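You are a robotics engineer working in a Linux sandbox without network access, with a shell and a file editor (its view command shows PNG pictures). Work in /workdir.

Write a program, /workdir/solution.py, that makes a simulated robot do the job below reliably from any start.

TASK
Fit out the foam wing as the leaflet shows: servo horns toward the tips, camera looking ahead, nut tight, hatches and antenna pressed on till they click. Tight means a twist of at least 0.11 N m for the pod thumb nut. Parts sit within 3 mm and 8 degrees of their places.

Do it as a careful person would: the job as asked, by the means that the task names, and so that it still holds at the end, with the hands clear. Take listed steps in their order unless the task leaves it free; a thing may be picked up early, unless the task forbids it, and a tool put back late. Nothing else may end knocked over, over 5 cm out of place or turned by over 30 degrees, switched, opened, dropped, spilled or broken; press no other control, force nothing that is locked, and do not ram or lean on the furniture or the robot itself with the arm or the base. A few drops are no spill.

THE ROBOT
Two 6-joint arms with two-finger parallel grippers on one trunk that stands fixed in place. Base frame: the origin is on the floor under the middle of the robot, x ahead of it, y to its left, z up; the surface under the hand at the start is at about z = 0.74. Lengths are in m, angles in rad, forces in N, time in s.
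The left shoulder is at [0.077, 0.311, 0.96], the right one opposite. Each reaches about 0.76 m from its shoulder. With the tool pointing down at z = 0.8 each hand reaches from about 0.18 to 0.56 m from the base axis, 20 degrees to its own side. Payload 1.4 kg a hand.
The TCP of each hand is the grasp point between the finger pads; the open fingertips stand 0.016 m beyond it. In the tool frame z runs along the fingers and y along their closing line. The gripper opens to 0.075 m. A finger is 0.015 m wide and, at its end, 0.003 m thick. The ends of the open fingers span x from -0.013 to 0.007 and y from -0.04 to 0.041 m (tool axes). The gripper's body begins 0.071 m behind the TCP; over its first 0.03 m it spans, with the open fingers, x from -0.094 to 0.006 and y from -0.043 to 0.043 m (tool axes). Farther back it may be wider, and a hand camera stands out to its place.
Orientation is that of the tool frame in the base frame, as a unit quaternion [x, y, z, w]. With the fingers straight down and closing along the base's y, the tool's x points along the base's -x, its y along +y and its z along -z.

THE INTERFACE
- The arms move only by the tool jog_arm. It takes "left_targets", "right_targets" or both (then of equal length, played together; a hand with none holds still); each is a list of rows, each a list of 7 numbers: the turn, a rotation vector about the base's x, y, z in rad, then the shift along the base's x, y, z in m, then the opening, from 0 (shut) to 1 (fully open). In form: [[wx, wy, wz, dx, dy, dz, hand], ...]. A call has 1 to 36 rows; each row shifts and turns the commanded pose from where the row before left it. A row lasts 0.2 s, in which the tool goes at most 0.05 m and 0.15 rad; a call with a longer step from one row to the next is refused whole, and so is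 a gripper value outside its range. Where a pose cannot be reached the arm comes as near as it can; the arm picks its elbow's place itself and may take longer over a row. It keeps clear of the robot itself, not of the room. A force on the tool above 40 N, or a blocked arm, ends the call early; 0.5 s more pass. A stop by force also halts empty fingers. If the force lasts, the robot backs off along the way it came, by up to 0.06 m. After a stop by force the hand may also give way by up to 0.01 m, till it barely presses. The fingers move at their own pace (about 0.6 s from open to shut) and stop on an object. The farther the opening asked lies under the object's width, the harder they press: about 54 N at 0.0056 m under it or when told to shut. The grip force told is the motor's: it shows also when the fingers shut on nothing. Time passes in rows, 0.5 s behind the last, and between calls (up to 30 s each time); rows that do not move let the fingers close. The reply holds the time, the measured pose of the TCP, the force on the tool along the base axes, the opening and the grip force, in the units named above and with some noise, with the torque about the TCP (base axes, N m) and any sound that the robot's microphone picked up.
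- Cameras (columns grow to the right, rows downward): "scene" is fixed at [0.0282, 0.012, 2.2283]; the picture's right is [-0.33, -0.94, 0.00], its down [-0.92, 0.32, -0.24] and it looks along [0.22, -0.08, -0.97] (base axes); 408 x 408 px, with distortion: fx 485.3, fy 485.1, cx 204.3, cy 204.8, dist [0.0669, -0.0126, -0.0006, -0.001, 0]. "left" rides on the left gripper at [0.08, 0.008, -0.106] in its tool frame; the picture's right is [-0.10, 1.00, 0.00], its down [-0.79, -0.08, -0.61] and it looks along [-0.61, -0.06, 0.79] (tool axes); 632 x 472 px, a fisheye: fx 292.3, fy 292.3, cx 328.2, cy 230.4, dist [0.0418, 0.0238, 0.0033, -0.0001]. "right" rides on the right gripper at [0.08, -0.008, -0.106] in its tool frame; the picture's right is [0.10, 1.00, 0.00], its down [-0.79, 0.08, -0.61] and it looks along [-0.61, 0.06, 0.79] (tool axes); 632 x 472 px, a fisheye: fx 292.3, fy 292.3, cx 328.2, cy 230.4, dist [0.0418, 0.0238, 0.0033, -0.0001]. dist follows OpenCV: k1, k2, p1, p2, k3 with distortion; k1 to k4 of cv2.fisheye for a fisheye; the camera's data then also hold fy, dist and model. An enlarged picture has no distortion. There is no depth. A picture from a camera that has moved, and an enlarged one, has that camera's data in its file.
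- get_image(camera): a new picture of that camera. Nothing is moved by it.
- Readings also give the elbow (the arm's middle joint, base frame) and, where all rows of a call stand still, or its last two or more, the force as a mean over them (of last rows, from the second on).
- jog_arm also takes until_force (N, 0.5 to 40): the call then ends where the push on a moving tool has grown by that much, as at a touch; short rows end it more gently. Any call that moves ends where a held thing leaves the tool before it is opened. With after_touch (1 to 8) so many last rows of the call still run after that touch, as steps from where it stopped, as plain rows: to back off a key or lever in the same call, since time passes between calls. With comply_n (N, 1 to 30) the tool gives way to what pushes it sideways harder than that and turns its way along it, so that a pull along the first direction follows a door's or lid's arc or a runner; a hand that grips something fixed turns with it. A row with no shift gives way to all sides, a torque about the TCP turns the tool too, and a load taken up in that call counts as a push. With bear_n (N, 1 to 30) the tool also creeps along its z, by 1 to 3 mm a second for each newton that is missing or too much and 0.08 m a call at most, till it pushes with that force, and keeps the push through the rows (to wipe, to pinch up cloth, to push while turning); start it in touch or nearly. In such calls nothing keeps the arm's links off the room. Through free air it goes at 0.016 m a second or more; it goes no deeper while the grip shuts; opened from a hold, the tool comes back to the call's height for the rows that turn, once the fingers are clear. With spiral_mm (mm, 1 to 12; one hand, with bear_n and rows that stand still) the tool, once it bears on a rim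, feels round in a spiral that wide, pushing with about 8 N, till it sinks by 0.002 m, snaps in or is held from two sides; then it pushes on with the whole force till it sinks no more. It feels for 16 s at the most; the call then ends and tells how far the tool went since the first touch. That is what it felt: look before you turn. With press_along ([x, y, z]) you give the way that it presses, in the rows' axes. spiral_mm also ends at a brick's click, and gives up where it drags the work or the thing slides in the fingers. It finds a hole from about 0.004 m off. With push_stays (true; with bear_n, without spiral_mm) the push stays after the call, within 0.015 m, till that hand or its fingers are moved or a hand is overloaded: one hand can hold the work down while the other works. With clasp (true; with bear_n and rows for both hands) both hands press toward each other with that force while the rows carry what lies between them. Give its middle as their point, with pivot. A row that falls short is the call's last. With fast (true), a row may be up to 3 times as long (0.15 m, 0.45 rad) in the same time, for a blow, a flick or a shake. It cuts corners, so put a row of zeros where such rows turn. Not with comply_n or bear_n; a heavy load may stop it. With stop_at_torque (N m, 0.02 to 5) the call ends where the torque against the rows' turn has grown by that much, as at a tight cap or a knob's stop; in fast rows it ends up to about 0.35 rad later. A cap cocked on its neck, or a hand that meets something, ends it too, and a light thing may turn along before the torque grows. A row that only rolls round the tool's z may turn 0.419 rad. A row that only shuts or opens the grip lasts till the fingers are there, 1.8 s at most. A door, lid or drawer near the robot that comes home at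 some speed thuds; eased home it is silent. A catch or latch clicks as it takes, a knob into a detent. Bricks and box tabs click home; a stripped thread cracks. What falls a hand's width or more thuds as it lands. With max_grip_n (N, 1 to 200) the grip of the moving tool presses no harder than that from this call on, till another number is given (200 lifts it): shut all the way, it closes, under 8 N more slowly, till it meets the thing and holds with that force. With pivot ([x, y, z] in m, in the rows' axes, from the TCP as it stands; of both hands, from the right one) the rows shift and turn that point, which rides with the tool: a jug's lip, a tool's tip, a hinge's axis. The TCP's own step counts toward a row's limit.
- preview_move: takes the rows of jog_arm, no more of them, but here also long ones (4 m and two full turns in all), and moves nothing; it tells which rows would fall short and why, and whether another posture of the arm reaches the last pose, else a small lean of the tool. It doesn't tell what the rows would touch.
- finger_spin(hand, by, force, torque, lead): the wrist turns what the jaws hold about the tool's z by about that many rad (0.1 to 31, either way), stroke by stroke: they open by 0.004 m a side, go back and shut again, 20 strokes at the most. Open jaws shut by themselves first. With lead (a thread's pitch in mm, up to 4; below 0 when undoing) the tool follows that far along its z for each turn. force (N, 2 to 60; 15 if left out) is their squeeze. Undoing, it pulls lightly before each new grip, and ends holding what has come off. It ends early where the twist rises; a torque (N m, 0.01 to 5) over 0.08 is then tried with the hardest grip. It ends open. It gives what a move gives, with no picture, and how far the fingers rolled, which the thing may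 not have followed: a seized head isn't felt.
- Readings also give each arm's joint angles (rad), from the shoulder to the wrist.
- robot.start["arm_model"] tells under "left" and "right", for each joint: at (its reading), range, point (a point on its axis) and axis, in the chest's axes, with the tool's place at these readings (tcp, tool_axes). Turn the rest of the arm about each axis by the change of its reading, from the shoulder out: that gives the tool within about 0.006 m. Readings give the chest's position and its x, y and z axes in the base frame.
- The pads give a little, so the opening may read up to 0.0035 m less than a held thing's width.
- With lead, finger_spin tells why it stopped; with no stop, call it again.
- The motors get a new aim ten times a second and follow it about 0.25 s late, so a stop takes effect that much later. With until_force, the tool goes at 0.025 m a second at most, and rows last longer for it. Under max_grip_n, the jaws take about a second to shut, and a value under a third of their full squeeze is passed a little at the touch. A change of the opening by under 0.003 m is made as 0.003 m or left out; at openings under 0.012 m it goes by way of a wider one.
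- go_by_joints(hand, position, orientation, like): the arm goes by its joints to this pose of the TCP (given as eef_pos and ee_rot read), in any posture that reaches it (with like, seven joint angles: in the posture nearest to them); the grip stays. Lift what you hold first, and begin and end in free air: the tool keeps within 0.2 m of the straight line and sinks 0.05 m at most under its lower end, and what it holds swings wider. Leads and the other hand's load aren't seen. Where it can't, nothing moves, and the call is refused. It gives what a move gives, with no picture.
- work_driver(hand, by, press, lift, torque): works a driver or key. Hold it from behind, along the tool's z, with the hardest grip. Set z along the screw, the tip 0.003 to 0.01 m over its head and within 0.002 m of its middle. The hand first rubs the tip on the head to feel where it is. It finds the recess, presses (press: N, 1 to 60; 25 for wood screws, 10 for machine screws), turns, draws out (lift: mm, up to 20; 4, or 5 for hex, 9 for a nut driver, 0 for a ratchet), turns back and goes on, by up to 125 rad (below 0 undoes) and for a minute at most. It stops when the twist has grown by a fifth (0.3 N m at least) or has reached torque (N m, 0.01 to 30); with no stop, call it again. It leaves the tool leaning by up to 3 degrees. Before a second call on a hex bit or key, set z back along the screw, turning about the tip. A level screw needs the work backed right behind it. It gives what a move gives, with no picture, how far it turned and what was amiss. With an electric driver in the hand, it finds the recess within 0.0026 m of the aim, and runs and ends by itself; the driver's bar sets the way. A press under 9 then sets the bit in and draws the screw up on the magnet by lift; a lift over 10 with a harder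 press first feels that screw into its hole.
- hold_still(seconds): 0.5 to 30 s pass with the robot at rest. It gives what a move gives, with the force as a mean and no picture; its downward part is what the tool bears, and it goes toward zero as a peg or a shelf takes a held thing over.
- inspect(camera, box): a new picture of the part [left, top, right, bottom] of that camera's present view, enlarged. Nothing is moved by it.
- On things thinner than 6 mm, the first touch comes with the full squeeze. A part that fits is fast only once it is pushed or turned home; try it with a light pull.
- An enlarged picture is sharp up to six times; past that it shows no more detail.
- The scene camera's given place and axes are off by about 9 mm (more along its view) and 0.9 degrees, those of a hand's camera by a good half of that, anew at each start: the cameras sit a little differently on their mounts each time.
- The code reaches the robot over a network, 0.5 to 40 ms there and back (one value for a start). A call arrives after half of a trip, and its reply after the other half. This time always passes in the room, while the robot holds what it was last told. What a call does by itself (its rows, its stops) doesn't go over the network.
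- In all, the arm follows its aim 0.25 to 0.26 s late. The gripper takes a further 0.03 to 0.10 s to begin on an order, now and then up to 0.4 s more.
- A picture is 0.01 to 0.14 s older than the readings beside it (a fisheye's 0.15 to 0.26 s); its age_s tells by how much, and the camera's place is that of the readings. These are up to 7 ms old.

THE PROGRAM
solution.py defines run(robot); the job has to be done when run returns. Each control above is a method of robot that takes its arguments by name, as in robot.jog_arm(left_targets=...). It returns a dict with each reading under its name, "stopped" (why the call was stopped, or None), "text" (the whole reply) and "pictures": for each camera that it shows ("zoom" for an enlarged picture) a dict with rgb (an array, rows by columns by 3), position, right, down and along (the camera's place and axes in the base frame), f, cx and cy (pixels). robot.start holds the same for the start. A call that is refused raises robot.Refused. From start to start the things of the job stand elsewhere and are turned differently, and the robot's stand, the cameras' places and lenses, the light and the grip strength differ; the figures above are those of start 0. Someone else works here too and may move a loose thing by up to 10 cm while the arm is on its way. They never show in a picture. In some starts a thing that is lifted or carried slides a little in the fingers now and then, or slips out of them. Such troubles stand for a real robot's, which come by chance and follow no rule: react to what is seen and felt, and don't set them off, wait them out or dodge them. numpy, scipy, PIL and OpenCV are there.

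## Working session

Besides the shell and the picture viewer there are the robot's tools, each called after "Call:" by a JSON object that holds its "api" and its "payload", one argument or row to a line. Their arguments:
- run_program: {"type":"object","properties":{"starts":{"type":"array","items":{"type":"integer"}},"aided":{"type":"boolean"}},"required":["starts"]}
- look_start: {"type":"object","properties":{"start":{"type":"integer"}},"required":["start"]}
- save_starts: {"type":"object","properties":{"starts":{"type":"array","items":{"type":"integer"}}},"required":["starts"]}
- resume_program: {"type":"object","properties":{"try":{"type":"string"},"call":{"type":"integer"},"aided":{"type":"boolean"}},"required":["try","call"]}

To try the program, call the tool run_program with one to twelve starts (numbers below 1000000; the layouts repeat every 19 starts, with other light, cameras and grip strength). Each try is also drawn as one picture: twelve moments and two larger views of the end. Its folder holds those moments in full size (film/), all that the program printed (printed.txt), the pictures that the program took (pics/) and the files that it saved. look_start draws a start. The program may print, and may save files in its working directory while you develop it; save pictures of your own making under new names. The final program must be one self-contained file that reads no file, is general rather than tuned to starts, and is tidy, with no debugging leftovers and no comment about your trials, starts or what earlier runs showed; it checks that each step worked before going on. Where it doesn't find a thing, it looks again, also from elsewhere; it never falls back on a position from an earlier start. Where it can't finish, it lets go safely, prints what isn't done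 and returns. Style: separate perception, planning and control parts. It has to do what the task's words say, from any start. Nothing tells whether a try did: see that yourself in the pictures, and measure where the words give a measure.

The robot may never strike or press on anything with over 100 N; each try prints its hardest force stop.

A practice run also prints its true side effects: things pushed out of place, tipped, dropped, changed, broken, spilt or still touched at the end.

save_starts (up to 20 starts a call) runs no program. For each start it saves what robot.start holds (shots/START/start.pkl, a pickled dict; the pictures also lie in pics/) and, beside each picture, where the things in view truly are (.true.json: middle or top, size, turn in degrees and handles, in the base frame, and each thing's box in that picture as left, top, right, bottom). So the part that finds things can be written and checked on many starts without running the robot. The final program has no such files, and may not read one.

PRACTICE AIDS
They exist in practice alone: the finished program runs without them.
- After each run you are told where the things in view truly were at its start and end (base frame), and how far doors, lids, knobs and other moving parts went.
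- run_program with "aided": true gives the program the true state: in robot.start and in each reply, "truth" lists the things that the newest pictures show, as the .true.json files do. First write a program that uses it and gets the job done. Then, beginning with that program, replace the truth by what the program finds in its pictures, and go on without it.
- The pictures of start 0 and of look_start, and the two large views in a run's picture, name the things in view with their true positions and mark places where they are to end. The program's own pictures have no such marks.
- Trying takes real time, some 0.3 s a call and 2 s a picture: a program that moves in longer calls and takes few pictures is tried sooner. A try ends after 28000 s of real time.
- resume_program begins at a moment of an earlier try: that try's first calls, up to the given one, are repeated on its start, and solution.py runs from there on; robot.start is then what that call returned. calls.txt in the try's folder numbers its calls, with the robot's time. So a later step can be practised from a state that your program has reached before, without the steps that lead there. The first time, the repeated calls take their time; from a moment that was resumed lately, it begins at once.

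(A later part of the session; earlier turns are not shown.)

```bash
cd /workdir; cat src/g_scene.py
```

```text
# ======================================================================================
# Perception: what is known of the scene
# ======================================================================================


@dataclass(eq=False)
class Part:
    name: str                   # of its kind
    bearer: str = None          # a hand, or the wing or tray that it lies on or near; None while it is not found
    frame: np.ndarray = None    # its pose in the bearer's frame
    score: float = 0.0          # how well it has been seen where it is
    seat: Seat = None           # where it has been put in
    lost_at: np.ndarray = None  # where it was last known to be
    taken_from: np.ndarray = None   # where it lay before it was picked up
    gripped: np.ndarray = None      # its pose in the tool's frame when it was picked up
    blank: list = field(default_factory=list)       # the directions of its faces that showed no lettering
    oriented: bool = False      # whether it is known which face has the lettering
    clicked: bool = False       # whether it was heard to click home
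    in_doubt: bool = False      # whether it seems to have slipped in the fingers
    missed: int = 0             # how often the whole table was searched for it in vain
    askew: bool = False         # whether it has to be taken out of its seat again

    @property
    def kind(self):
        return KINDS[self.name]

    @property
    def lies(self):
        return self.bearer is not None and self.bearer not in HANDS


def camera_pose(shot):
    left, _, right = np.linalg.svd(np.array([shot["right"], shot["down"], shot["along"]], float).T)
    return pose(np.array(shot["position"]) * 1000, left @ right)


def tool_pose(reply, hand):
    return pose(np.array(reply[f"{hand}_eef_pos"]) * 1000, Rotation.from_quat(reply[f"{hand}_ee_rot"]).as_matrix())


PADS = shift(0, 0, TIP - 4)                     # where the fingers pinch a part
IN_PLANE = np.array([1, 0, 1, 0, 1, 0])         # the ways in which a part can slip between them
SLIPS = [np.array([x, 0, z, 0, angle * DEG, 0]) for x, z in ((0, 0), (0, 5), (-5, 0), (5, 0))
         for angle in (0, -12, 12, -25, 25, -40, 40)]


def slipped(frame, slip):
    return PADS @ from_step(slip) @ inv(PADS) @ frame


def slip_between(frame, other):
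    """The slip that takes a held part nearest to another pose in the tool's frame."""
    return as_step(inv(PADS) @ other @ inv(frame) @ PADS) * IN_PLANE


def held_doubt(frame, slide, swing):
    """The covariance of a held part's pose, to which the pads leave little freedom across them."""
    carry = adjoint(inv(frame) @ PADS)
    return carry @ spread((slide, 0.6, slide), (0.6, swing, 0.6)) @ carry.T


def nearest_symmetry(kind, frame, other):
    """The turn of a part in one pose that brings it nearest to another pose."""
    return min(kind.symmetries, key=lambda symmetry: gap(frame @ symmetry, other)[1])


def misfit(kind, seat, frame):
    """How a part with this pose in the wing lies off its seat, as a step in the wing's axes."""
    home = seat.frame @ nearest_symmetry(kind, seat.frame, frame)
    foot = np.r_[0, 0, 0 if frame[2, 2] > 0 else kind.shape.high[2]]
    return np.r_[apply(frame, foot) - apply(home, foot), rotvec(frame @ inv(home))]


def standing_out(part, points):
    """How far some points of a part in a seat lie over their places."""
    home = part.seat.frame @ nearest_symmetry(part.kind, part.seat.frame, part.frame)
    return (apply(part.frame, points) - apply(home, points))[:, 2]


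def ways_to_sit(kind, seat, home, eye):
    """The (pose, covariance) in which a part may be found in its seat, and then stuck on the way there."""
    low, high = kind.shape.low, kind.shape.high
    if seat.fit == "thread":
        yield from ((shift(0, 0, height) @ home, spread((0.2, 0.2, 3), 0.3)) for height in (0.5, 4))
        return
    yield home, resting_doubt(kind, home, 0.6, 1, 2, 2)
    stuck = [shift(0, 0, share * seat.rim) @ home for share in (0.5, 1)]
    if seat.fit == "pocket":
        sight = eye - home[:3, 3]
        stuck += [shift(*aside, seat.rim) @ home for aside in [seat.rim * sight[:2] / sight[2], *circle(0, 0, 0, 6, 8)[:, :2]]]
    for foot, axis in (((low[0], 0, 0), -Y), ((high[0], 0, 0), Y), ((0, low[1], 0), X), ((0, high[1], 0), -X)):
        angles = np.minimum(np.array([1, 0.5]) * seat.rim / np.abs(np.cross(axis, Z) @ (high - low)), 0.5)
        stuck += [home @ shift(*foot) @ turn(axis, angle) @ shift(*-np.array(foot)) for angle in angles]
    yield from ((frame, resting_doubt(kind, frame, 1.5, 2, 2, 4)) for frame in stuck)


class Scene:
    """Where the wing, the trays, the leaflet and the parts are."""

    def __init__(self, calibration, nominal_mounts):
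        self.calibration, self.nominal_mounts = calibration, nominal_mounts
        self.parts = [Part(seat.kind) for seat in SEATS]
        self.balance = {}
        self.leaflet = None
        self.wing_seen = False      # whether the latest view bore out the wing's place

    @property
    def wing(self):
        return self.calibration.place("wing")

    def where(self, part):
        return self.calibration.place(part.bearer) @ part.frame

    def lay(self, part, frame):
        """Notes that a part lies in this pose."""
        middle = apply(frame, part.kind.shape.middle)
        on_wing = self.floor(middle) > TABLE + TRAY_FLOOR or not self.trays()
        part.bearer = "wing" if on_wing else min(self.trays(), key=lambda pair: gap(pair[1], frame)[0])[0].name
        part.frame = inv(self.calibration.place(part.bearer)) @ frame

    def lose(self, part, point):
        part.bearer, part.seat, part.score, part.lost_at = None, None, 0.0, point

    def load(self, hand):
        return next((part for part in self.parts if part.bearer == hand), None)

    def occupant(self, seat):
        return next((part for part in self.parts if part.seat is seat), None)

    def lying(self, *left_out):
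        """The (shape, pose) of the parts that lie about or sit in the wing."""
        return [(part.kind.shape, self.where(part)) for part in self.parts if part.lies and part not in left_out]

    def trays(self):
        return [(tray, self.calibration.place(tray.name)) for tray in TRAYS.values() if tray.name in self.calibration.known]

    def furniture(self):
        """The (shape, pose) of all that is not a part."""
        things = [(SHELF, np.eye(4))] + [(tray.body, frame) for tray, frame in self.trays()]
        things += [(WING_BODY, self.wing)] if "wing" in self.calibration.known else []
        return things + ([(LEAFLET, self.leaflet)] if self.leaflet is not None else [])

    def floor(self, point):
        """The height of what a part near this point would lie on."""
        for _, frame in self.trays():
            if np.all(np.abs(apply(inv(frame), point)[:2]) < TRAY.high[:2]):
                return TABLE + TRAY_FLOOR
        above = apply(inv(self.wing), (*point[:2], TABLE + 100))
        return TABLE + 100 - min(WING_BODY.entries(above, -Z[None]).min(), 100)

    def blockers(self, point, radius, *left_out):
        """The (shape, pose, margin) of what may hide the things around a point."""
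        shelf = [(SHELF, np.eye(4), 3)] if point[0] - radius < SHELF.high[0] + 30 else []
        return shelf + [(shape, frame, 1) for shape, frame in self.lying(*left_out)
                        if np.linalg.norm(apply(frame, shape.middle) - point) < radius + shape.extent]

    def observe(self, hand, shots, opening, others):
        """Makes a view of a hand's pictures and corrects the calibration by the wing and the trays in it.
        `others` are the (shape, pose) of the other arm."""
        read = camera_pose(shots[-1]) @ inv(self.nominal_mounts[hand])
        self.calibration.travel(hand, read)
        camera = self.calibration.camera(hand, read)
        blockers = [(fingers(round(opening)), inv(self.calibration.mounts[hand]), 1)]
        blockers += [(shape, inv(camera) @ frame, 3) for shape, frame in others if (inv(camera) @ frame)[2, 3] > 60]
        view = View([Picture(shot, self.balance.get(hand, (1, 1, 1))) for shot in shots], camera, blockers, hand, read)
        if part := self.load(hand):
            self.follow_load(view, part)
        self.wing_seen = "wing" in self.calibration.known and self.register(view, "wing", WING)
        for tray, frame in self.trays():
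            if np.linalg.norm((frame - view.camera)[:2, 3]) < 270:      # from farther off, its rim is too fine
                self.register(view, tray.name, TRAY)
        return view

    def register(self, view, name, shape):
        """Fits the wing or a tray about where it is thought to be; tells whether it is there."""
        frame = self.calibration.place(name)
        doubt = 4 * self.calibration.doubt(view.hand, view.read, frame, name) + spread(1, 0.3)
        error = math.sqrt(np.trace(doubt[:3, :3]) + np.trace(doubt[3:, 3:]) * 100 ** 2)
        blockers = self.blockers(frame[:3, 3], shape.extent)
        fit = view.fit(shape, frame, doubt, [reach for reach in (12, 6) if reach < 1.5 * error] + [3, 1.5, 1], blockers)
        for offset in ((0, 0, 0), (14, 0, 0), (-14, 0, 0), (0, 14, 0), (0, -14, 0), (0, 0, 12), (0, 0, -12)):
            if fit.seen > 200 and fit.support < 0.64:
                wider = doubt + spread((8, 8, 3), (0.5, 0.5, 3))
                other = view.fit(shape, frame @ shift(*offset), wider, (12, 6, 3, 1.5, 1), blockers, frame)
                fit = other if other.seen > 200 and other.support > fit.support + 0.05 else fit
        if fit.seen < 120 or fit.support < 0.6:
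            return False
        self.calibration.learn(view.hand, view.read, name, inv(view.camera) @ fit.frame, fit.information)
        view.camera = self.calibration.camera(view.hand, view.read)
        return True

    def find_anew(self, view, name, side=0):
        """Searches a view for the wing, or for a tray on one side of it, without regard to where it was."""
        shape = WING if name == "wing" else TRAY
        frame, _ = search_wing(view) if name == "wing" else search_tray(view, self.wing, side)
        fit = view.fit(shape, frame, spread(20, 5), (18, 12, 6, 3, 1.5), self.blockers(frame[:3, 3], shape.extent))
        if fit.seen < 500 or fit.support < 0.6 or name != "wing" and abs(fit.frame[2, 3] - TABLE) > 18:
            return False
        if name not in self.calibration.known:
            self.calibration.put(name, fit.frame)
        self.calibration.learn(view.hand, view.read, name, inv(view.camera) @ fit.frame, fit.information)
        view.camera = self.calibration.camera(view.hand, view.read)
        self.wing_seen |= name == "wing"
        return True

    def follow_load(self, view, part):
        """Measures how a hand holds its part."""
        mount = self.calibration.mount(view.hand)
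        blockers = view.blockers + [(WING_BODY, inv(view.camera) @ self.wing, -1)]

        def fit_from(slip, slide, swing, reaches):
            guess = slipped(part.gripped, slip_between(part.gripped, part.frame) + slip)
            return fit_shape(view.pictures, part.kind.shape, inv(mount) @ guess, held_doubt(guess, slide, swing), reaches, blockers)

        def merit(fit):
            slip = slip_between(part.frame, mount @ fit.frame)
            return fit.support - 0.01 * np.linalg.norm(slip[:3]) - 0.002 * abs(slip[4]) / DEG

        fit = fit_from(np.zeros(6), *((0.4, 0.7) if part.kind.thin else (1.5, 3)), (2.5, 1.2, 0.7))
        if fit.support < part.score - 0.06 and not part.kind.thin:
            others = [fit_from(slip, 3, 8, (4, 2.5, 1.2, 0.7)) for slip in SLIPS]
            other = max((other for other in others if other.seen > 0.7 * fit.seen), key=merit, default=fit)
            part.in_doubt |= fit.support < 0.4 or merit(other) > merit(fit) + 0.02
            fit = other if merit(other) > merit(fit) + 0.02 else fit
        part.score = fit.support
        if fit.support > 0.4:
            part.frame = mount @ fit.frame
        view.blockers.append((part.kind.shape, inv(mount) @ part.frame, 1.5))

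    def watch_load(self, view, part, tool):
        """Measures from the side how far a part in the other hand has slipped; tells whether it showed."""
        view = View(view.pictures, view.camera, [entry for entry in view.blockers if entry[0] is not part.kind.shape])
        blockers = self.blockers(tool[:3, 3], 120) + [(WING_BODY, self.wing, -1)]
        best = Fit(None, None)
        for guess in [part.frame] + [slipped(part.gripped, slip) for slip in SLIPS]:
            fit = view.fit(part.kind.shape, tool @ guess, held_doubt(guess, 3, 6), (5, 3, 1.5, 0.8), blockers)
            best = fit if fit.support > best.support + 0.03 else best
            if best.support > 0.75:
                break
        if best.support < 0.5:
            return False
        part.frame = slipped(part.frame, slip_between(part.frame, inv(tool) @ best.frame))
        part.in_doubt, part.score = False, 0.0
        return True

    def locate(self, view, part, slack=16):
        """Finds a lying part anew near where it is thought to be; tells whether it is there."""
        kind, before = part.kind, self.where(part)
        point = apply(before, kind.spot)
        rest = view.behind(self.lying(part, *[other for other in self.parts if not other.seat]))
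        score, frame = settle_on_edges(rest, kind, grounded(kind, before, self.floor(point), view.camera[:3, 3]))
        if score < max(CERTAIN, part.score - 0.03) or not part.oriented:
            other = identify(rest, kind, point, self.floor(point), slack, thorough=True)
            score, frame = other if other[0] > score + 0.02 else (score, frame)
        if score < LIKELY:
            return False
        self.take_in(part, score, frame)
        self.read_lettering(view, part)
        return True

    def review(self, view, part):
        """Corrects the poses of the loose parts around a part."""
        for other in self.parts:
            if other.lies and other is not part and not other.seat and gap(self.where(other), self.where(part))[0] < 130:
                frame, seen = self.where(other), view.behind(self.lying(other))
                if seen.colours(apply(frame, other.kind.shape.corners)[None])[1].mean() > 0.7:
                    score, frame = settle_on_edges(seen, other.kind, frame)
                    if score > SURE:
                        self.lay(other, frame)

    def take_in(self, part, score, frame):
        """Notes a part's pose.  Of the poses that look alike, it keeps the one that it has had, if any."""
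        kind = part.kind
        alike = [frame @ a @ b for a in kind.lookalikes for b in kind.symmetries] if part.lies else []
        same = [other for other in alike if max(gap(other, self.where(part)) * np.array([1, 60])) < 15]
        if same:
            frame = min(same, key=lambda other: gap(other, self.where(part))[1])
        else:
            part.blank, part.oriented = [], False
        part.score = score
        self.lay(part, frame)

    def read_lettering(self, view, part):
        """Tells from a close view which of the poses that look alike is the true one, as far as it shows."""
        if not part.kind.lettering:
            part.oriented = True
            return
        frames = [self.where(part) @ other for other in part.kind.lookalikes]
        view = view.behind(self.lying(part))
        contrasts = [lettering_contrast(view, part.kind, frame) for frame in frames]
        if part.oriented and (contrasts[0] is None or contrasts[0] >= PRINT):
            return
        part.blank += [frame[:3, 2] for frame, contrast in zip(frames, contrasts) if contrast is not None and contrast < PRINT]
        printed = [frame for frame, contrast in zip(frames, contrasts) if contrast is not None and contrast >= PRINT]
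        left = printed or [frame for frame in frames if all(frame[:3, 2] @ other < 0.8 for other in part.blank)] or frames[:1]
        self.lay(part, max(left, key=lambda frame: frame[2, 2]))
        part.oriented = len(left) == 1

    def check_seat(self, view, part):
        """Measures how a part lies at its seat; tells whether it is there."""
        kind, seat = part.kind, part.seat
        home = self.wing @ seat.frame @ nearest_symmetry(kind, seat.frame, part.frame)
        blockers, best, lead = self.blockers(home[:3, 3], 80, part) + [(WING_BODY, self.wing, -1.0)], None, 0.0
        for number, (guess, doubt) in enumerate(ways_to_sit(kind, seat, home, view.camera[:3, 3])):
            fit = view.fit(kind.shape, guess, doubt, (2.5, 1.5, 0.8), blockers)
            sunk = apply(inv(home) @ fit.frame, kind.centre)[2] < kind.centre[2] - 2.5
            if fit.support > lead and fit.seen > 20 and (seat.fit == "thread" or not sunk):
                best, lead = fit, fit.support + (0.03 if number else 0.1)
            if lead > 0.9:
                break
        if best is None or best.support < 0.4 or colour_score(view, kind, best.frame) < 0.1:
            return False
        part.frame, part.score = inv(self.wing) @ best.frame, best.support
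        return True

    def search(self, view, parts, around):
        """Looks for parts in a view: in the trays' holders first, then wherever their colours show,
        beginning near the point `around`."""
        for tray, place in self.trays():
            for name, frame in tray.holders:
                part = min((part for part in parts if part.name == name), key=lambda part: part.score, default=None)
                if part and all(gap(other, place @ frame)[0] > 12 for _, other in self.lying()):
                    score, found = settle_on_edges(view, part.kind, place @ frame, self.blockers(place[:3, 3], 200))
                    if gap(found, place @ frame)[0] < 6 and score + 0.15 > max(LIKELY, part.score):
                        self.take_in(part, score + 0.15, found)
        grid = table_grid(TABLE + 14, 2.0)
        features, shown = top_view(view, TABLE + 14, 2.0)
        shown &= table_outline((features, shown))
        favour = 1 / (1 + (np.linalg.norm(grid[..., :2] - around[:2], axis=-1) / 220) ** 4)
        for part in sorted(parts, key=lambda part: part.kind.colour in ("black", "white", "gold")):
            if part.score > SURE:
                continue
            rest = view.behind(self.lying(part, *[other for other in self.parts if other.score < SURE and not other.seat])
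                               + ([(LEAFLET, self.leaflet)] if self.leaflet is not None else []))
            lookalikes = rest.behind(self.lookalikes(part.kind.colour))
            top = features, shown & lookalikes.unblocked(apply(inv(view.camera), grid))
            for spot in colour_spots(top, 2.0, part.kind, favour, 4):
                point = np.r_[spot, TABLE + 14]
                score, frame = identify(rest, part.kind, point, self.floor(point), max(9, 0.2 * part.kind.spot_size[2]))
                if score > max(LIKELY, part.score):
                    self.take_in(part, score, frame)
                if part.score > SURE:
                    break

    def lookalikes(self, colour):
        """The (shape, pose) of the furniture that shows this colour itself."""
        labels = [(TRAY_LABEL, frame) for _, frame in self.trays()] if colour == "white" else []
        return labels + ([(WING_BODY, self.wing)] if colour in ("white", "black", "orange") else [])
```

```bash
cd /workdir; cat src/i_plan.py
```

```text
# ======================================================================================
# Planning: grasps, ways to bring a part to its seat, routes and viewpoints
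# ======================================================================================

RAISES = np.array([0, 4, 9, 16, 26, 40.0])      # heights over a grasp at which the hand must be free
LEAST_ROOM = 1.2
GRAZING = -1.5          # the room left where fingertips may touch what a part lies on
CRUISE_ROOM = 25.0
LEAST_MARGIN = 0.07
TIP_DOWN = DOWNWARD @ shift(0, 0, -TIP)         # an upright tool with its fingertips at the origin
NUT_OPENING, SOCKET_OPENING = 26, 28
ROLL_STEP = 5 * DEG
CORNER_DEPTH = 4.0      # how much deeper than its middle a part's lowest corner goes into a pocket


@dataclass
class Grasps:
    """Poses of the tool in a part's frame that share their orientation, each with a cost."""
    tools: np.ndarray
    costs: np.ndarray
    width: float


def grasps_toward(kind, grip, closing, approach):
    """Grasps of a pair of faces from one direction, at several places and depths."""
    rotation = np.array([np.cross(closing, approach), closing, approach]).T
    size = np.array(grip.high, float) - grip.low
    narrow = np.sort(np.delete(size, grip.axis))[0]
    spans = [[low + length / 2] if axis == grip.axis else np.arange(low + 0.25, low + length, 0.5)
             for axis, (low, length) in enumerate(zip(grip.low, size))]
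    face = np.stack(np.meshgrid(*spans), -1).reshape(-1, 3) @ rotation
    sections, spare = np.array(FINGER_SECTIONS)[::-1].T, max(np.ptp(face[:, 0]) - 11, 0) / 2
    tools, costs = [], []
    for aside in np.linspace(-spare, spare, 2 * min(math.ceil(spare / 4), 3) + 1) + face[:, 0].mean():
        x = face[:, 0] - aside - 1
        first = face[np.abs(x + 1) < 4, 2].min()
        for bite in (3, 4.5, 6, 8, 11, 15):
            z = face[:, 2] - first - bite + TIP
            held = face[(z < TIP) & (z > -5) & (x < 5) & (x > np.interp(z, sections[0], sections[1]))]
            depth = min(len(held) / 4 / min(narrow, 12), bite)
            if depth > 2.4:
                lever = rotation @ held.mean(0) - kind.centre
                tools.append(pose(rotation @ (aside + 1, face[0, 1], first + bite - TIP), rotation))
                costs.append(0.6 * (5 / depth) ** 2 + 0.5 * np.linalg.norm(lever) / kind.shape.extent + lever[:2] @ lever[:2] / 15 ** 2)
    free = kind.shape.clearance(carried(np.array(tools), hand_spheres(size[grip.axis] + 1)[:, :3]).reshape(-1, 3))
    free = (free.reshape(len(tools), -1) - hand_spheres(0)[:, 3]).min(1) > 0
    order = [number for number in np.argsort(costs) if free[number]]
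    return Grasps(np.array(tools)[order], np.array(costs)[order], size[grip.axis]) if order else None


@functools.lru_cache(maxsize=None)
def grasp_families(name):
    """All grasps of a kind of part, less those that only repeat another one by its symmetry."""
    kind, families = KINDS[name], []
    for grip, sign, angle in itertools.product(kind.grips, (1, -1), np.arange(24) * 15 * DEG):
        closing = sign * np.eye(3)[grip.axis]
        approach = turn(closing, angle)[:3, :3] @ np.roll(closing, 1)
        repeats = any(np.allclose((symmetry @ family.tools[0])[:3, 1:3].T, (closing, approach), atol=0.01)
                      for symmetry in kind.symmetries[1:] for family in families)
        if not repeats and (family := grasps_toward(kind, grip, closing, approach)):
            families.append(family)
    return families


def raised(tools, heights, way=Z):
    """The poses moved along a direction by each of the heights; this adds an axis to the stack."""
    result = np.repeat(tools[..., None, :, :], len(heights), -3)
    result[..., :3, 3] += np.outer(heights, way)
    return result


def way_out(tool):
    """The steepest direction in which open fingers slide off a part."""
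    return unit(Z - tool[2, 1] * tool[:3, 1])


def tipped(kind, frame, tool):
    """The move that tips a part onto an edge, from which it falls back, so that its tool leans less."""
    corners, centre, way = apply(frame, kind.shape.corners), apply(frame, kind.centre), unit(tool[:3, 2] * (1, 1, 0))
    floor = corners[:, 2].min()
    base = ((corners[corners[:, 2] < floor + 1.5] - centre) @ way).max()
    angle = np.clip(math.atan2(base, centre[2] - floor) - 12 * DEG, 0, 30 * DEG)
    move = shift(*centre) @ turn(np.cross(Z, way), angle) @ shift(*-centre)
    return shift(0, 0, floor - apply(move, corners)[:, 2].min()) @ move


@dataclass
class Hold:
    """How a hand takes or leaves a part at one place."""
    hand: str
    frame: np.ndarray       # the part's pose
    symmetry: np.ndarray    # the turn of the part that the grasp refers to
    grasp: np.ndarray
    width: float
    opening: float
    offset: np.ndarray      # takes the part from its pose to where it is let go
    least_room: float

    @property
    def tool(self):
        return self.offset @ self.frame @ self.symmetry @ self.grasp

    @property
    def short(self):
        """How far over its seat the part is let go."""
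        return self.offset[2, 3]


@dataclass
class Carry:
    """One way of a part: to a seat, or else to a stop on the table."""
    cost: float = np.inf
    take: Hold = None
    leave: Hold = None
    seat: Seat = None


class Site:
    """Rates the grasps with which a hand can take or leave a part in a given pose."""

    def __init__(self, planner, hand, kind, families, frame, obstacles, taking, seat=None, least_room=LEAST_ROOM):
        self.planner, self.calibration, self.hand, self.kind, self.families = planner, planner.calibration, hand, kind, families
        self.frame, self.obstacles, self.taking, self.seat, self.least_room = frame, obstacles, taking, seat, least_room
        self.symmetries, self.rated = kind.symmetries if kind else [np.eye(4)], {}
        frames = frame @ np.array(self.symmetries)
        self.bounds = self.reach_cost(frames[:, None] @ np.array([family.tools[0] for family in families]), 0.1)
        self.bound = self.bounds.min(0)

    def reach_cost(self, tools, leniency=0.0):
        margin = self.calibration.margin(self.hand, raised(tools, RAISES[[0, -1]])).min(-1) + leniency
        tilt, skew_grip = np.arccos(np.clip(-tools[..., 2, 2], -1, 1)), np.abs(tools[..., 2, 1])
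        cost = 0.8 * (tilt / (45 * DEG)) ** 2 + 40 * np.maximum(0.3 - margin, 0) ** 2 + 2 * skew_grip
        fits = (margin > (LEAST_MARGIN if self.taking or self.least_room > 0 else -0.03)) & (skew_grip < 0.6) & (tilt < 80 * DEG)
        if self.seat:
            lean = -np.sign(tools[..., 2, 0]) * tilt / DEG
            fits &= (lean > self.seat.leans[0]) & (lean < self.seat.leans[1])
        return np.where(fits, cost, np.inf)

    def options(self, width, tool):
        """The (opening, offset of letting go, cost) to choose from."""
        if self.taking:
            return [(max(width + 2 * slack, 12), np.eye(4), 0) for slack in (4.5, 2.8)]
        if self.seat:
            heights = np.linspace(0, self.seat.caught, 1 + math.ceil(self.seat.caught / 1.8))
            offsets = [(shift(0, 0, height), 0.5 * share + share ** 4) for height, share in zip(heights, heights / self.seat.caught)]
        elif self.kind.topples and self.frame[2, 2] > 0.9:
            offsets = [(np.eye(4), 0)]
        else:
            offsets = [(np.eye(4), 0), (shift(0, 0, 5), 1.7)]
            offsets += [(shift(0, 0, 2) @ tipped(self.kind, self.frame, tool), 1.5)] if tool[2, 2] > -0.8 else []
        return [(max(width + 4, 12), *entry) for entry in offsets]

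    def rate(self, number):
        """For each grasp of a family its cost here and the hold that has this cost."""
        if number not in self.rated:
            family = self.families[number]
            costs, holds = np.full(len(family.tools), np.inf), [None] * len(family.tools)
            for index in np.argsort(self.bounds[:, number])[:8]:
                if self.bounds[index, number] + 0.3 >= costs.min():
                    break
                symmetry = self.symmetries[index]
                for opening, offset, extra in self.options(family.width, self.frame @ symmetry @ family.tools[0]):
                    tools = offset @ self.frame @ symmetry @ family.tools
                    cost = self.reach_cost(tools) + extra + self.planner.misgivings(self.hand, tools)
                    cost[cost < costs] += self.room_cost(tools[cost < costs], opening, family.width)
                    for better in np.flatnonzero(cost < costs):
                        costs[better] = cost[better]
                        holds[better] = Hold(self.hand, self.frame, symmetry, family.tools[better], family.width, opening, offset,
                                             self.least_room)
            self.rated[number] = costs, holds
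        return self.rated[number]

    def room_cost(self, tools, opening, width):
        if not len(tools):
            return 0
        kinematics = self.calibration.kinematics[self.hand]
        room = self.obstacles.room_for_arm(kinematics, tools, opening, 4)
        if (free := room > self.least_room).any():
            sweep = raised(tools[free], RAISES[1:], way_out(tools[0]))
            room[free] = np.minimum(room[free], self.obstacles.room_for_arm(kinematics, sweep, opening, 4).min(-1))
        room = np.minimum(room, (opening - width) / 2) if self.taking else room
        return np.where(room > self.least_room, (4 - room) ** 2 / 7, np.inf)

    def least(self, number):
        return (self.rate(number)[0] + self.families[number].costs).min()

    def least_with(self, extras, limit):
        """The least cost here, if it is under a limit, with an extra cost for each family."""
        best = np.inf
        for number in np.argsort(self.bound + extras):
            if self.bound[number] + extras[number] < min(best, limit):
                best = min(best, self.least(number) + extras[number])
        return best


def best_carry(source, target, limit=np.inf):
    """The cheapest carry from one site to another that costs less than `limit`."""
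    best = Carry(limit)
    bounds = source.bound + target.bound + [family.costs[0] for family in source.families]
    for number in np.argsort(bounds):
        if bounds[number] >= best.cost:
            break
        if source.least(number) + target.bound[number] < best.cost:
            (take_costs, takes), (leave_costs, leaves) = source.rate(number), target.rate(number)
            costs = take_costs + leave_costs + source.families[number].costs
            if costs.min() < best.cost:
                best = Carry(costs.min(), takes[costs.argmin()], leaves[costs.argmin()], target.seat)
    return best if best.take else Carry()


def cheapest(carries):
    return min(carries, key=lambda carry: carry.cost, default=Carry())


def leaned(foot, wing, step):
    """The move that turns about a point and shifts by a step given in the wing's axes."""
    frame = pose(foot, wing[:3, :3])
    return frame @ from_step(step) @ inv(frame)


def way_in(seat, corner):
    """The (offset from the seat, lean) through which a part comes to the mouth of its seat.  Into a
    pocket it dips with one corner, which is then pushed into the pocket's corner; over a slot it is
    swept until one end drops in."""
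    half = KINDS[seat.kind].shape.solids[0].high[:2]
    if seat.fit == "pocket":
        dip = np.minimum((CORNER_DEPTH / 2 - corner * np.array(seat.rise) / 2) / (half - 1), 15 * DEG)
        offsets = [(-2 * corner, 9), (-2 * corner, 4), (-2 * corner, 1.5), (2 * corner, 1)]
    elif seat.fit == "slot":
        along = np.array([seat.kind == "fin", seat.kind == "spar"])
        dip, lead = 3 * DEG * along, -corner * np.where(along, 4, 2)
        offsets = [(lead, 9), (lead, 3), (lead, -0.5), (3 * corner, -3)]
    else:
        dip, offsets = (0, 0), [(np.zeros(2), height) for height in (9, 4, 1.5)]
    lean = np.r_[-corner[1] * dip[1], corner[0] * dip[0], 0]
    return [(np.r_[aside, seat.rim + height], lean) for aside, height in offsets]


class Planner:
    """Chooses hands, grasps, stops and routes for the scene as it is known."""
    DETOUR = 2.5        # what setting a part down on the way costs

    def __init__(self, scene):
        self.scene, self.calibration = scene, scene.calibration
        self.shunned = []       # the holds that have not worked

    def misgivings(self, hand, tools):
        """What some poses cost for being at the place of one that has not worked, and the more if they are like it."""
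        costs = np.zeros(len(tools))
        for hold in self.shunned:
            near = np.linalg.norm(tools[:, :3, 3] - hold.tool[:3, 3], axis=1) < 30
            alike = np.einsum("nij,ij->n", tools[:, :3, :3], hold.tool[:3, :3]) > 1 + 2 * math.cos(20 * DEG)
            costs += (hold.hand == hand) * near * (0.8 + 1.5 * alike)
        return costs

    def obstacles(self, *left_out):
        return Obstacles(self.scene.furniture() + self.scene.lying(*left_out))

    def sites(self, part, frame, obstacles, taking, seat=None, least_room=LEAST_ROOM):
        return [Site(self, hand, part.kind, grasp_families(part.name), frame, obstacles, taking, seat, least_room) for hand in HANDS]

    def plan(self, part, seat):
        """The first carry of the cheapest way to bring a lying part to its seat."""
        obstacles = self.obstacles(part)
        sources = self.sites(part, self.scene.where(part), obstacles, True)
        targets = self.sites(part, self.scene.wing @ seat.frame, obstacles, False, seat)
        best = cheapest(map(best_carry, sources, targets))
        if best.cost > 2 * self.DETOUR:
            best = cheapest([best, self.by_way_of_stop(part, seat, sources, targets, best.cost - self.DETOUR)])
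        if not best.take:
            sources = self.sites(part, self.scene.where(part), obstacles, True, least_room=GRAZING)
            best = self.by_way_of_stop(part, seat, sources, targets, np.inf)
        return best

    def still_fits(self, part, hold):
        """A planned hold, moved to where the part has now been seen; None if the fingers have no room there."""
        frame = self.scene.where(part)
        frame = frame @ nearest_symmetry(part.kind, frame, hold.frame)
        moved = replace(hold, frame=frame)
        sweep = raised(moved.tool, RAISES, way_out(moved.tool))
        room = self.obstacles(part).room_for_arm(self.calibration.kinematics[hold.hand], sweep, hold.opening, 4).min()
        distance, angle = gap(frame, hold.frame)
        reached = self.calibration.margin(hold.hand, moved.tool) > LEAST_MARGIN / 2
        return moved if distance < 15 and angle < 12 * DEG and reached and room > hold.least_room - 0.8 else None

    def leaving(self, part, width, frame, obstacles, seat=None):
        """The (cost, hold) with which a part, as it is now held, can be left in a pose."""
        family = Grasps(inv(part.frame)[None], np.zeros(1), width)
        costs, holds = Site(self, part.bearer, part.kind, [family], frame, obstacles, False, seat, -0.5).rate(0)
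< truncated lines 290-339 >
...ct(range(-105, 106, 15), range(-45, 46, 15), [TRAY_FLOOR]))))
            reach = np.min([np.linalg.norm(spots - base, axis=1) for base in bases], 0)
            areas.append((spots[np.argsort(np.abs(reach - 420) + 0.5 * np.abs(spots[:, 1] - frame[1, 3]))], 3 if part.kind.topples else 1))
        radius = min(np.linalg.norm((part.kind.shape.corners - part.kind.spot)[:, :2], axis=1).max(), 30) + 12
        rings, chosen = np.vstack([circle(0, 0, 5.5, share * radius, 16) for share in (0.3, 0.65, 1)]), []
        for spots, count in areas:
            limit = len(chosen) + count
            for spot in spots[obstacles.room(spots[:, None] + rings, 0, 5) > 4.9]:
                if len(chosen) < limit and all(np.linalg.norm(spot - other) > 55 for other in chosen):
                    chosen.append(spot)
        return chosen

    def by_way_of_stop(self, part, seat, sources, targets, limit):
        """A carry to a stop from which further carries lead to the seat.  A fin, which does not stand
        by itself, can stop in the other fin's socket."""
        obstacles = self.obstacles(part)
        stops = [(frame, extra + 3 * (part.name == "fin"), None) for frame, extra in self.table_stops(part, obstacles, 6)]
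        stops += [(self.scene.wing @ other.frame, 0, other) for other in SEATS if other.kind == part.name == "fin"
                  and other is not seat and all(fitted.seat is not other for fitted in self.scene.parts)]
        least = [[np.array([site.least(number) if bound < 6 else np.inf for number, bound in enumerate(site.bound)])
                  for site in ends] for ends in (sources, targets)]
        sites = [self.sites(part, frame, obstacles, False, socket) for frame, _, socket in stops]
        if not sites:
            return Carry()
        reach, extras = np.array([[site.bound for site in pair] for pair in sites]), np.array([stop[1] for stop in stops])
        into, onward = ((reach + ends).min((1, 2)) for ends in least)
        further = np.full(len(stops), np.inf)       # the least cost from a stop by way of more stops
        for _ in range(2):
            via = (reach + (extras + np.minimum(onward, further))[:, None, None]).min(0) + 2 * self.DETOUR
            further = (reach + via + [family.costs[0] for family in sources[0].families]).min((1, 2))
        bounds, best = into + extras + np.minimum(onward, further), Carry(limit)
        for number in np.argsort(bounds)[:60]:
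            if bounds[number] + 0.4 >= best.cost:
                break
            first = cheapest(map(best_carry, sources, sites[number]))
            if first.take:
                again, limit = self.sites(part, stops[number][0], obstacles, True), best.cost - first.cost
                rest = cheapest(best_carry(*ends, limit) for ends in zip(again, targets)).cost
                if further[number] < onward[number]:
                    rest = min(rest, *(site.least_with(costs, limit) for site, costs in zip(again, via)))
                first.cost += extras[number] + rest
                best = cheapest([best, first])
        return Carry(best.cost + self.DETOUR, best.take, best.leave, best.seat) if best.take else Carry()

    def pose_costs(self, hand, tools, opening, lift, others=()):
        """The costs of some poses of a tool that is to be free from `lift` over them."""
        kinematics = self.calibration.kinematics[hand]
        margin = self.calibration.margin(hand, raised(tools, RAISES[[0, -1]])).min(-1)
        room = self.obstacles().room_for_arm(kinematics, shift(0, 0, lift) @ tools, opening, 7)
        distance = Obstacles(others).room_for_arm(kinematics, shift(0, 0, 30) @ tools, opening, 40)
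        costs = 40 * np.maximum(0.3 - margin, 0) ** 2 + (7 - room) / 3 + (40 - distance) / 15
        return np.where((margin > LEAST_MARGIN) & (room > 2) & (distance > 12), costs, np.inf)

    def pointing(self, hand, point, turns):
        """Poses of a tool, for a list of (lean, roll) in degrees, whose shut fingertips lie on a point."""
        place = shift(*point) @ self.facing(hand, point)
        return np.array([place @ turn(Y, -lean * DEG) @ turn(Z, roll * DEG) @ TIP_DOWN for lean, roll in turns])

    def touch(self, point):
        """A hand and a pose of its tool, as upright as can be, whose shut fingertips lie on a point."""
        turns, choices = list(itertools.product((0, 10, 20, 30, 45), range(-90, 91, 30))), []
        costs = np.array([(tilt / 15) ** 2 + abs(roll) / 150 for tilt, roll in turns])
        for hand in HANDS:
            tools = self.pointing(hand, point, turns)
            choices += zip(costs + self.pose_costs(hand, tools, 0, 9), tools, itertools.repeat(hand))
        cost, tool, hand = min(choices, key=lambda choice: choice[0])
        return (hand, tool) if cost < np.inf else (None, None)

    def nudge(self, part):
        """A hand, a pose of its tool with shut fingertips on a part that cannot be taken where it lies,
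        and the shift by which it draws the part to a better place; or None."""
        frame, obstacles = self.scene.where(part), self.obstacles(part)
        skin, shifts = apply(frame, part.kind.shape.skin), []
        for angle, length in itertools.product(np.arange(12) * 30 * DEG, (20, 50, 90, 140)):
            way = length * np.array([math.cos(angle), math.sin(angle), 0])
            rooms = obstacles.room(skin + 3 * Z + np.linspace(0, 1, 8)[:, None, None] * way, 0, 2)
            if rooms[1:].min() >= min(rooms[0], 1):
                sites = self.sites(part, shift(*way) @ frame, obstacles, True)
                shifts.append((min(site.least_with(np.zeros(len(site.families)), 6) for site in sites) + length / 150, way))
        tops = skin[:, :2] * 0.7 + 0.3 * apply(frame, part.kind.centre)[:2]
        depths = [part.kind.shape.entries(apply(inv(frame), (*top, TABLE + 150)), -frame[2:3, :3]).min() for top in tops]
        tops = np.c_[tops, TABLE + 150 - np.array(depths)][np.isfinite(depths)]
        turns, best = list(itertools.product(range(0, 61, 10), range(-105, 106, 15))), (np.inf, None)
        for cost, way in sorted(shifts, key=lambda pair: pair[0])[:4]:
            point = tops[(tops @ (unit(way) - Z)).argmax()]
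            for hand in HANDS:
                tools = self.pointing(hand, point, turns)
                costs = sum(self.pose_costs(hand, shift(*share * way) @ tools, 0, 7) for share in (0, 0.5, 1))
                costs += np.array([tilt / 30 for tilt, _ in turns]) + 3 * cost
                best = min(best, (costs.min(), (hand, tools[costs.argmin()], way)), key=lambda pair: pair[0])
        return best[1]

    def facing(self, hand, point):
        """The turn that takes x to the direction from an arm's base to a point."""
        return turn(Z, math.atan2(*(point - self.calibration.kinematics[hand].base)[1::-1]))

    def rolls(self, hand, tool, way, opening, others):
        """The poses of a tool rolled round the stud, as far as it can go one way; 1 is the way that tightens."""
        axis, kinematics = self.scene.wing @ shift(STUD_X, 0, 0), self.calibration.kinematics[hand]
        tools = np.array([axis @ turn(Z, -way * angle) @ inv(axis) @ tool for angle in np.arange(45) * ROLL_STEP])
        obstacles = self.obstacles(*[part for part in self.scene.parts if part.name == "nut"])
        room = obstacles.room_for_arm(kinematics, shift(0, 0, 4) @ tools, opening, 4)
        distance = Obstacles(others).room_for_arm(kinematics, shift(0, 0, 15) @ tools, opening, 12)
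        free = (self.calibration.margin(hand, tools) > 0.16) & (room > 2) & (distance >= min(distance[0] - 1, 10))
        return tools[:max(np.argmin(np.r_[free, False]), 1)]

    def stroke(self, hand, height, others=()):
        """The poses through which a hand turns the nut, which stands at a height over its seat, in one go."""
        point = apply(self.scene.wing @ NUT_SEAT.frame, (0, 0, max(height, 0.8) + 4.5))
        tools = self.pointing(hand, point, [(15, 0), (24, 0), (33, 0)])
        strokes = [np.array([*self.rolls(hand, tool, -1, 20, others)[:0:-1], *self.rolls(hand, tool, 1, 20, others)]) for tool in tools]
        return max(strokes, key=lambda stroke: min(len(stroke), 30))

    def steadying(self, hand, others):
        """A pose in which a hand holds the wing by a fin's socket, as clear of some shapes as can be; or None."""
        ways = list(itertools.product((54, 79, 104), range(-45, 46, 15), (0, np.pi)))
        tools = [self.scene.wing @ shift(x, SIDE[hand] * 202, 16) @ turn(Y, lean * DEG) @ turn(Z, flip) @ TIP_DOWN for x, lean, flip in ways]
        costs = self.pose_costs(hand, np.array(tools), SOCKET_OPENING, 2, others)
        costs += [(lean / 45) ** 2 + abs(x - 79) / 50 for x, lean, _ in ways]
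        return tools[costs.argmin()] if costs.min() < np.inf else None

    def wing_goal(self):
        """Where the wing is to be slid so that all its seats are in reach; None if they are."""
        wing, base = self.scene.wing, self.calibration.kinematics["right"].base
        farthest = np.clip(base[0] + math.sqrt(max(490 ** 2 - (wing[1, 3] - base[1]) ** 2, 0)) - STUD_X, 345, 400)
        if 312 < wing[0, 3] < farthest and abs(heading(wing)) < 14 * DEG:
            return None
        middle = np.mean([frame[1, 3] for _, frame in self.scene.trays()]) if len(self.scene.trays()) == 2 else wing[1, 3]
        return shift(np.clip(wing[0, 3], 332, max(farthest - 25, 332)), np.clip(wing[1, 3], middle - 12, middle + 12), TABLE)

    def tray_goal(self, name):
        """Where a tray is to be slid so that its parts are clear of the robot's shelf; None if they are."""
        frame = self.calibration.place(name)
        middles = [apply(part.frame, part.kind.centre) for part in self.scene.parts if part.bearer == name]
        nearest = min((apply(frame, middle)[0] for middle in middles if np.all(np.abs(middle[:2]) < TRAY.high[:2])), default=np.inf)
        return frame @ shift(38, 0, 0) if nearest < 208 else None

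    def sliding(self, name, goal):
        """How a hand takes the wing by its fuselage, or a tray by its rim, and slides it to a pose."""
        start = self.calibration.place(name)
        if name == "wing":
            places = [shift(x, 0, 13) for x in ((-93, 88) if goal[0, 3] < start[0, 3] else (88, -93))]
            costs, width, leans = (0, 2.0), FUSELAGE_WIDTH, range(-45, 46, 15)
        else:
            places = [shift(x, y, TRAY_FLOOR + 1.4) for x in range(-120, 121, 30) for y in (-91.5, 91.5)]
            costs, width, leans = [abs(place[0, 3] - 60) / 150 for place in places], 3.0, [0]
        families = [Grasps((place @ turn(Y, lean * DEG) @ turn(Z, flip) @ TIP_DOWN)[None], np.array([cost]), width)
                    for place, cost in zip(places, costs) for lean in leans for flip in (0, np.pi)]
        before = self.obstacles()
        with self.calibration.supposing(name, goal):
            after = self.obstacles()
        return cheapest(best_carry(*[Site(self, hand, None, families, frame, obstacles, True)
                                     for frame, obstacles in ((start, before), (goal, after))]) for hand in HANDS).take

    def route(self, hand, start, goal, opening, others):
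        """Poses that lead a hand and its load from start to goal clear of everything, or None."""
        kinematics, part = self.calibration.kinematics[hand], self.scene.load(hand)
        obstacles, load = self.obstacles().plus(others), part and (part.kind.shape, part.frame)
        ends = kinematics.angles(np.array([start, goal]))
        choices = [ends[:0]]
        for level in (TABLE + 110, TABLE + 160, TABLE + 220):
            lifted = np.array([shift(0, 0, max(level - end[2, 3], 0)) @ end for end in (start, goal)])
            choices.append(np.clip(kinematics.angles(lifted), *(kinematics.limits + (0.08, -0.08)).T))
        hub = kinematics.angles(shift(*kinematics.base + (340, 0, 0)) @ DOWNWARD)
        hubs = np.where([True, False, False, False, False, True], ends, hub)
        choices += [np.array([choices[2][0], *hubs, choices[2][1]]), hubs]
        best = (-np.inf, None)
        for vias in choices:
            corners = np.vstack([ends[0], vias, ends[1]])
            angles = np.vstack([corners[:1]] + [np.linspace(a, b, math.ceil(np.abs(b - a).max() / 0.05) + 1)[1:]
                                                for a, b in zip(corners, corners[1:])])
            tools = kinematics.tool(angles)
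            room = obstacles.room_for_arm(kinematics, tools, opening, CRUISE_ROOM, load)
            along = np.r_[0, np.cumsum(np.linalg.norm(np.diff(tools[:, :3, 3], axis=0), axis=1))]
            needed = np.minimum(min(room[0], 0.6 * room[0]) + 0.15 * along, 0.6 * room[-1] + 0.15 * (along[-1] - along))
            spare = (room - np.minimum(needed, CRUISE_ROOM - 1)).min()
            if spare >= 0:
                return np.array([*tools[1:-1], goal])
            if room.min() >= min(room[0], room[-1], 6) and spare > best[0]:
                best = spare, np.array([*tools[1:-1], goal])
        return best[1]

    def viewpoint(self, hand, target, distance, others, used=(), along=-Z):
        """A pose from which the hand's camera sees a point, about along the given direction and unlike
        the views used so far."""
        kinematics, mount = self.calibration.kinematics[hand], self.calibration.mounts[hand]
        bearing = math.atan2(*(target - kinematics.base)[1::-1])
        tools, costs = [], []
        for swing, pitch, slant in itertools.product(np.arange(-125, 126, 25), (-80, -60, -40, -20, 0, 15), (20, 40)):
            rotation = (turn(Z, bearing + swing * DEG) @ turn(Y, pitch * DEG) @ DOWNWARD)[:3, :3]
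            sight = rotation @ (-math.sin(slant * DEG), 0, math.cos(slant * DEG))
            tools.append(pose(target - distance * sight - rotation @ mount[:3, 3], rotation))
            alike = max((math.exp(-(np.linalg.norm(sight - other) / 0.45) ** 2) for other in used), default=0)
            costs.append(4 * (1 - sight @ along) + abs(swing) / 250 + abs(pitch) / 100 + 3 * alike)
        tools, part = np.array(tools), self.scene.load(hand)
        room = self.obstacles().plus(others).room_for_arm(kinematics, tools, FULL_OPENING, CRUISE_ROOM,
                                                          part and (part.kind.shape, part.frame))
        costs = np.where((self.calibration.margin(hand, tools) > 0.1) & (room >= CRUISE_ROOM), costs, np.inf)
        return (costs.min(), tools[costs.argmin()]) if np.isfinite(costs.min()) else (np.inf, None)

    def hemmed_in(self, hand, tool, opening):
        part = self.scene.load(hand)
        load = part and (part.kind.shape, part.frame)
        return self.obstacles().room_for_arm(self.calibration.kinematics[hand], tool, opening, 12, load) < 12

    def parking(self, hand):
        """Where a hand waits, out of the other's way."""
        return shift(*self.calibration.kinematics[hand].base) @ turn(Z, SIDE[hand] * 45 * DEG) @ shift(290, 0, 0) @ DOWNWARD
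```

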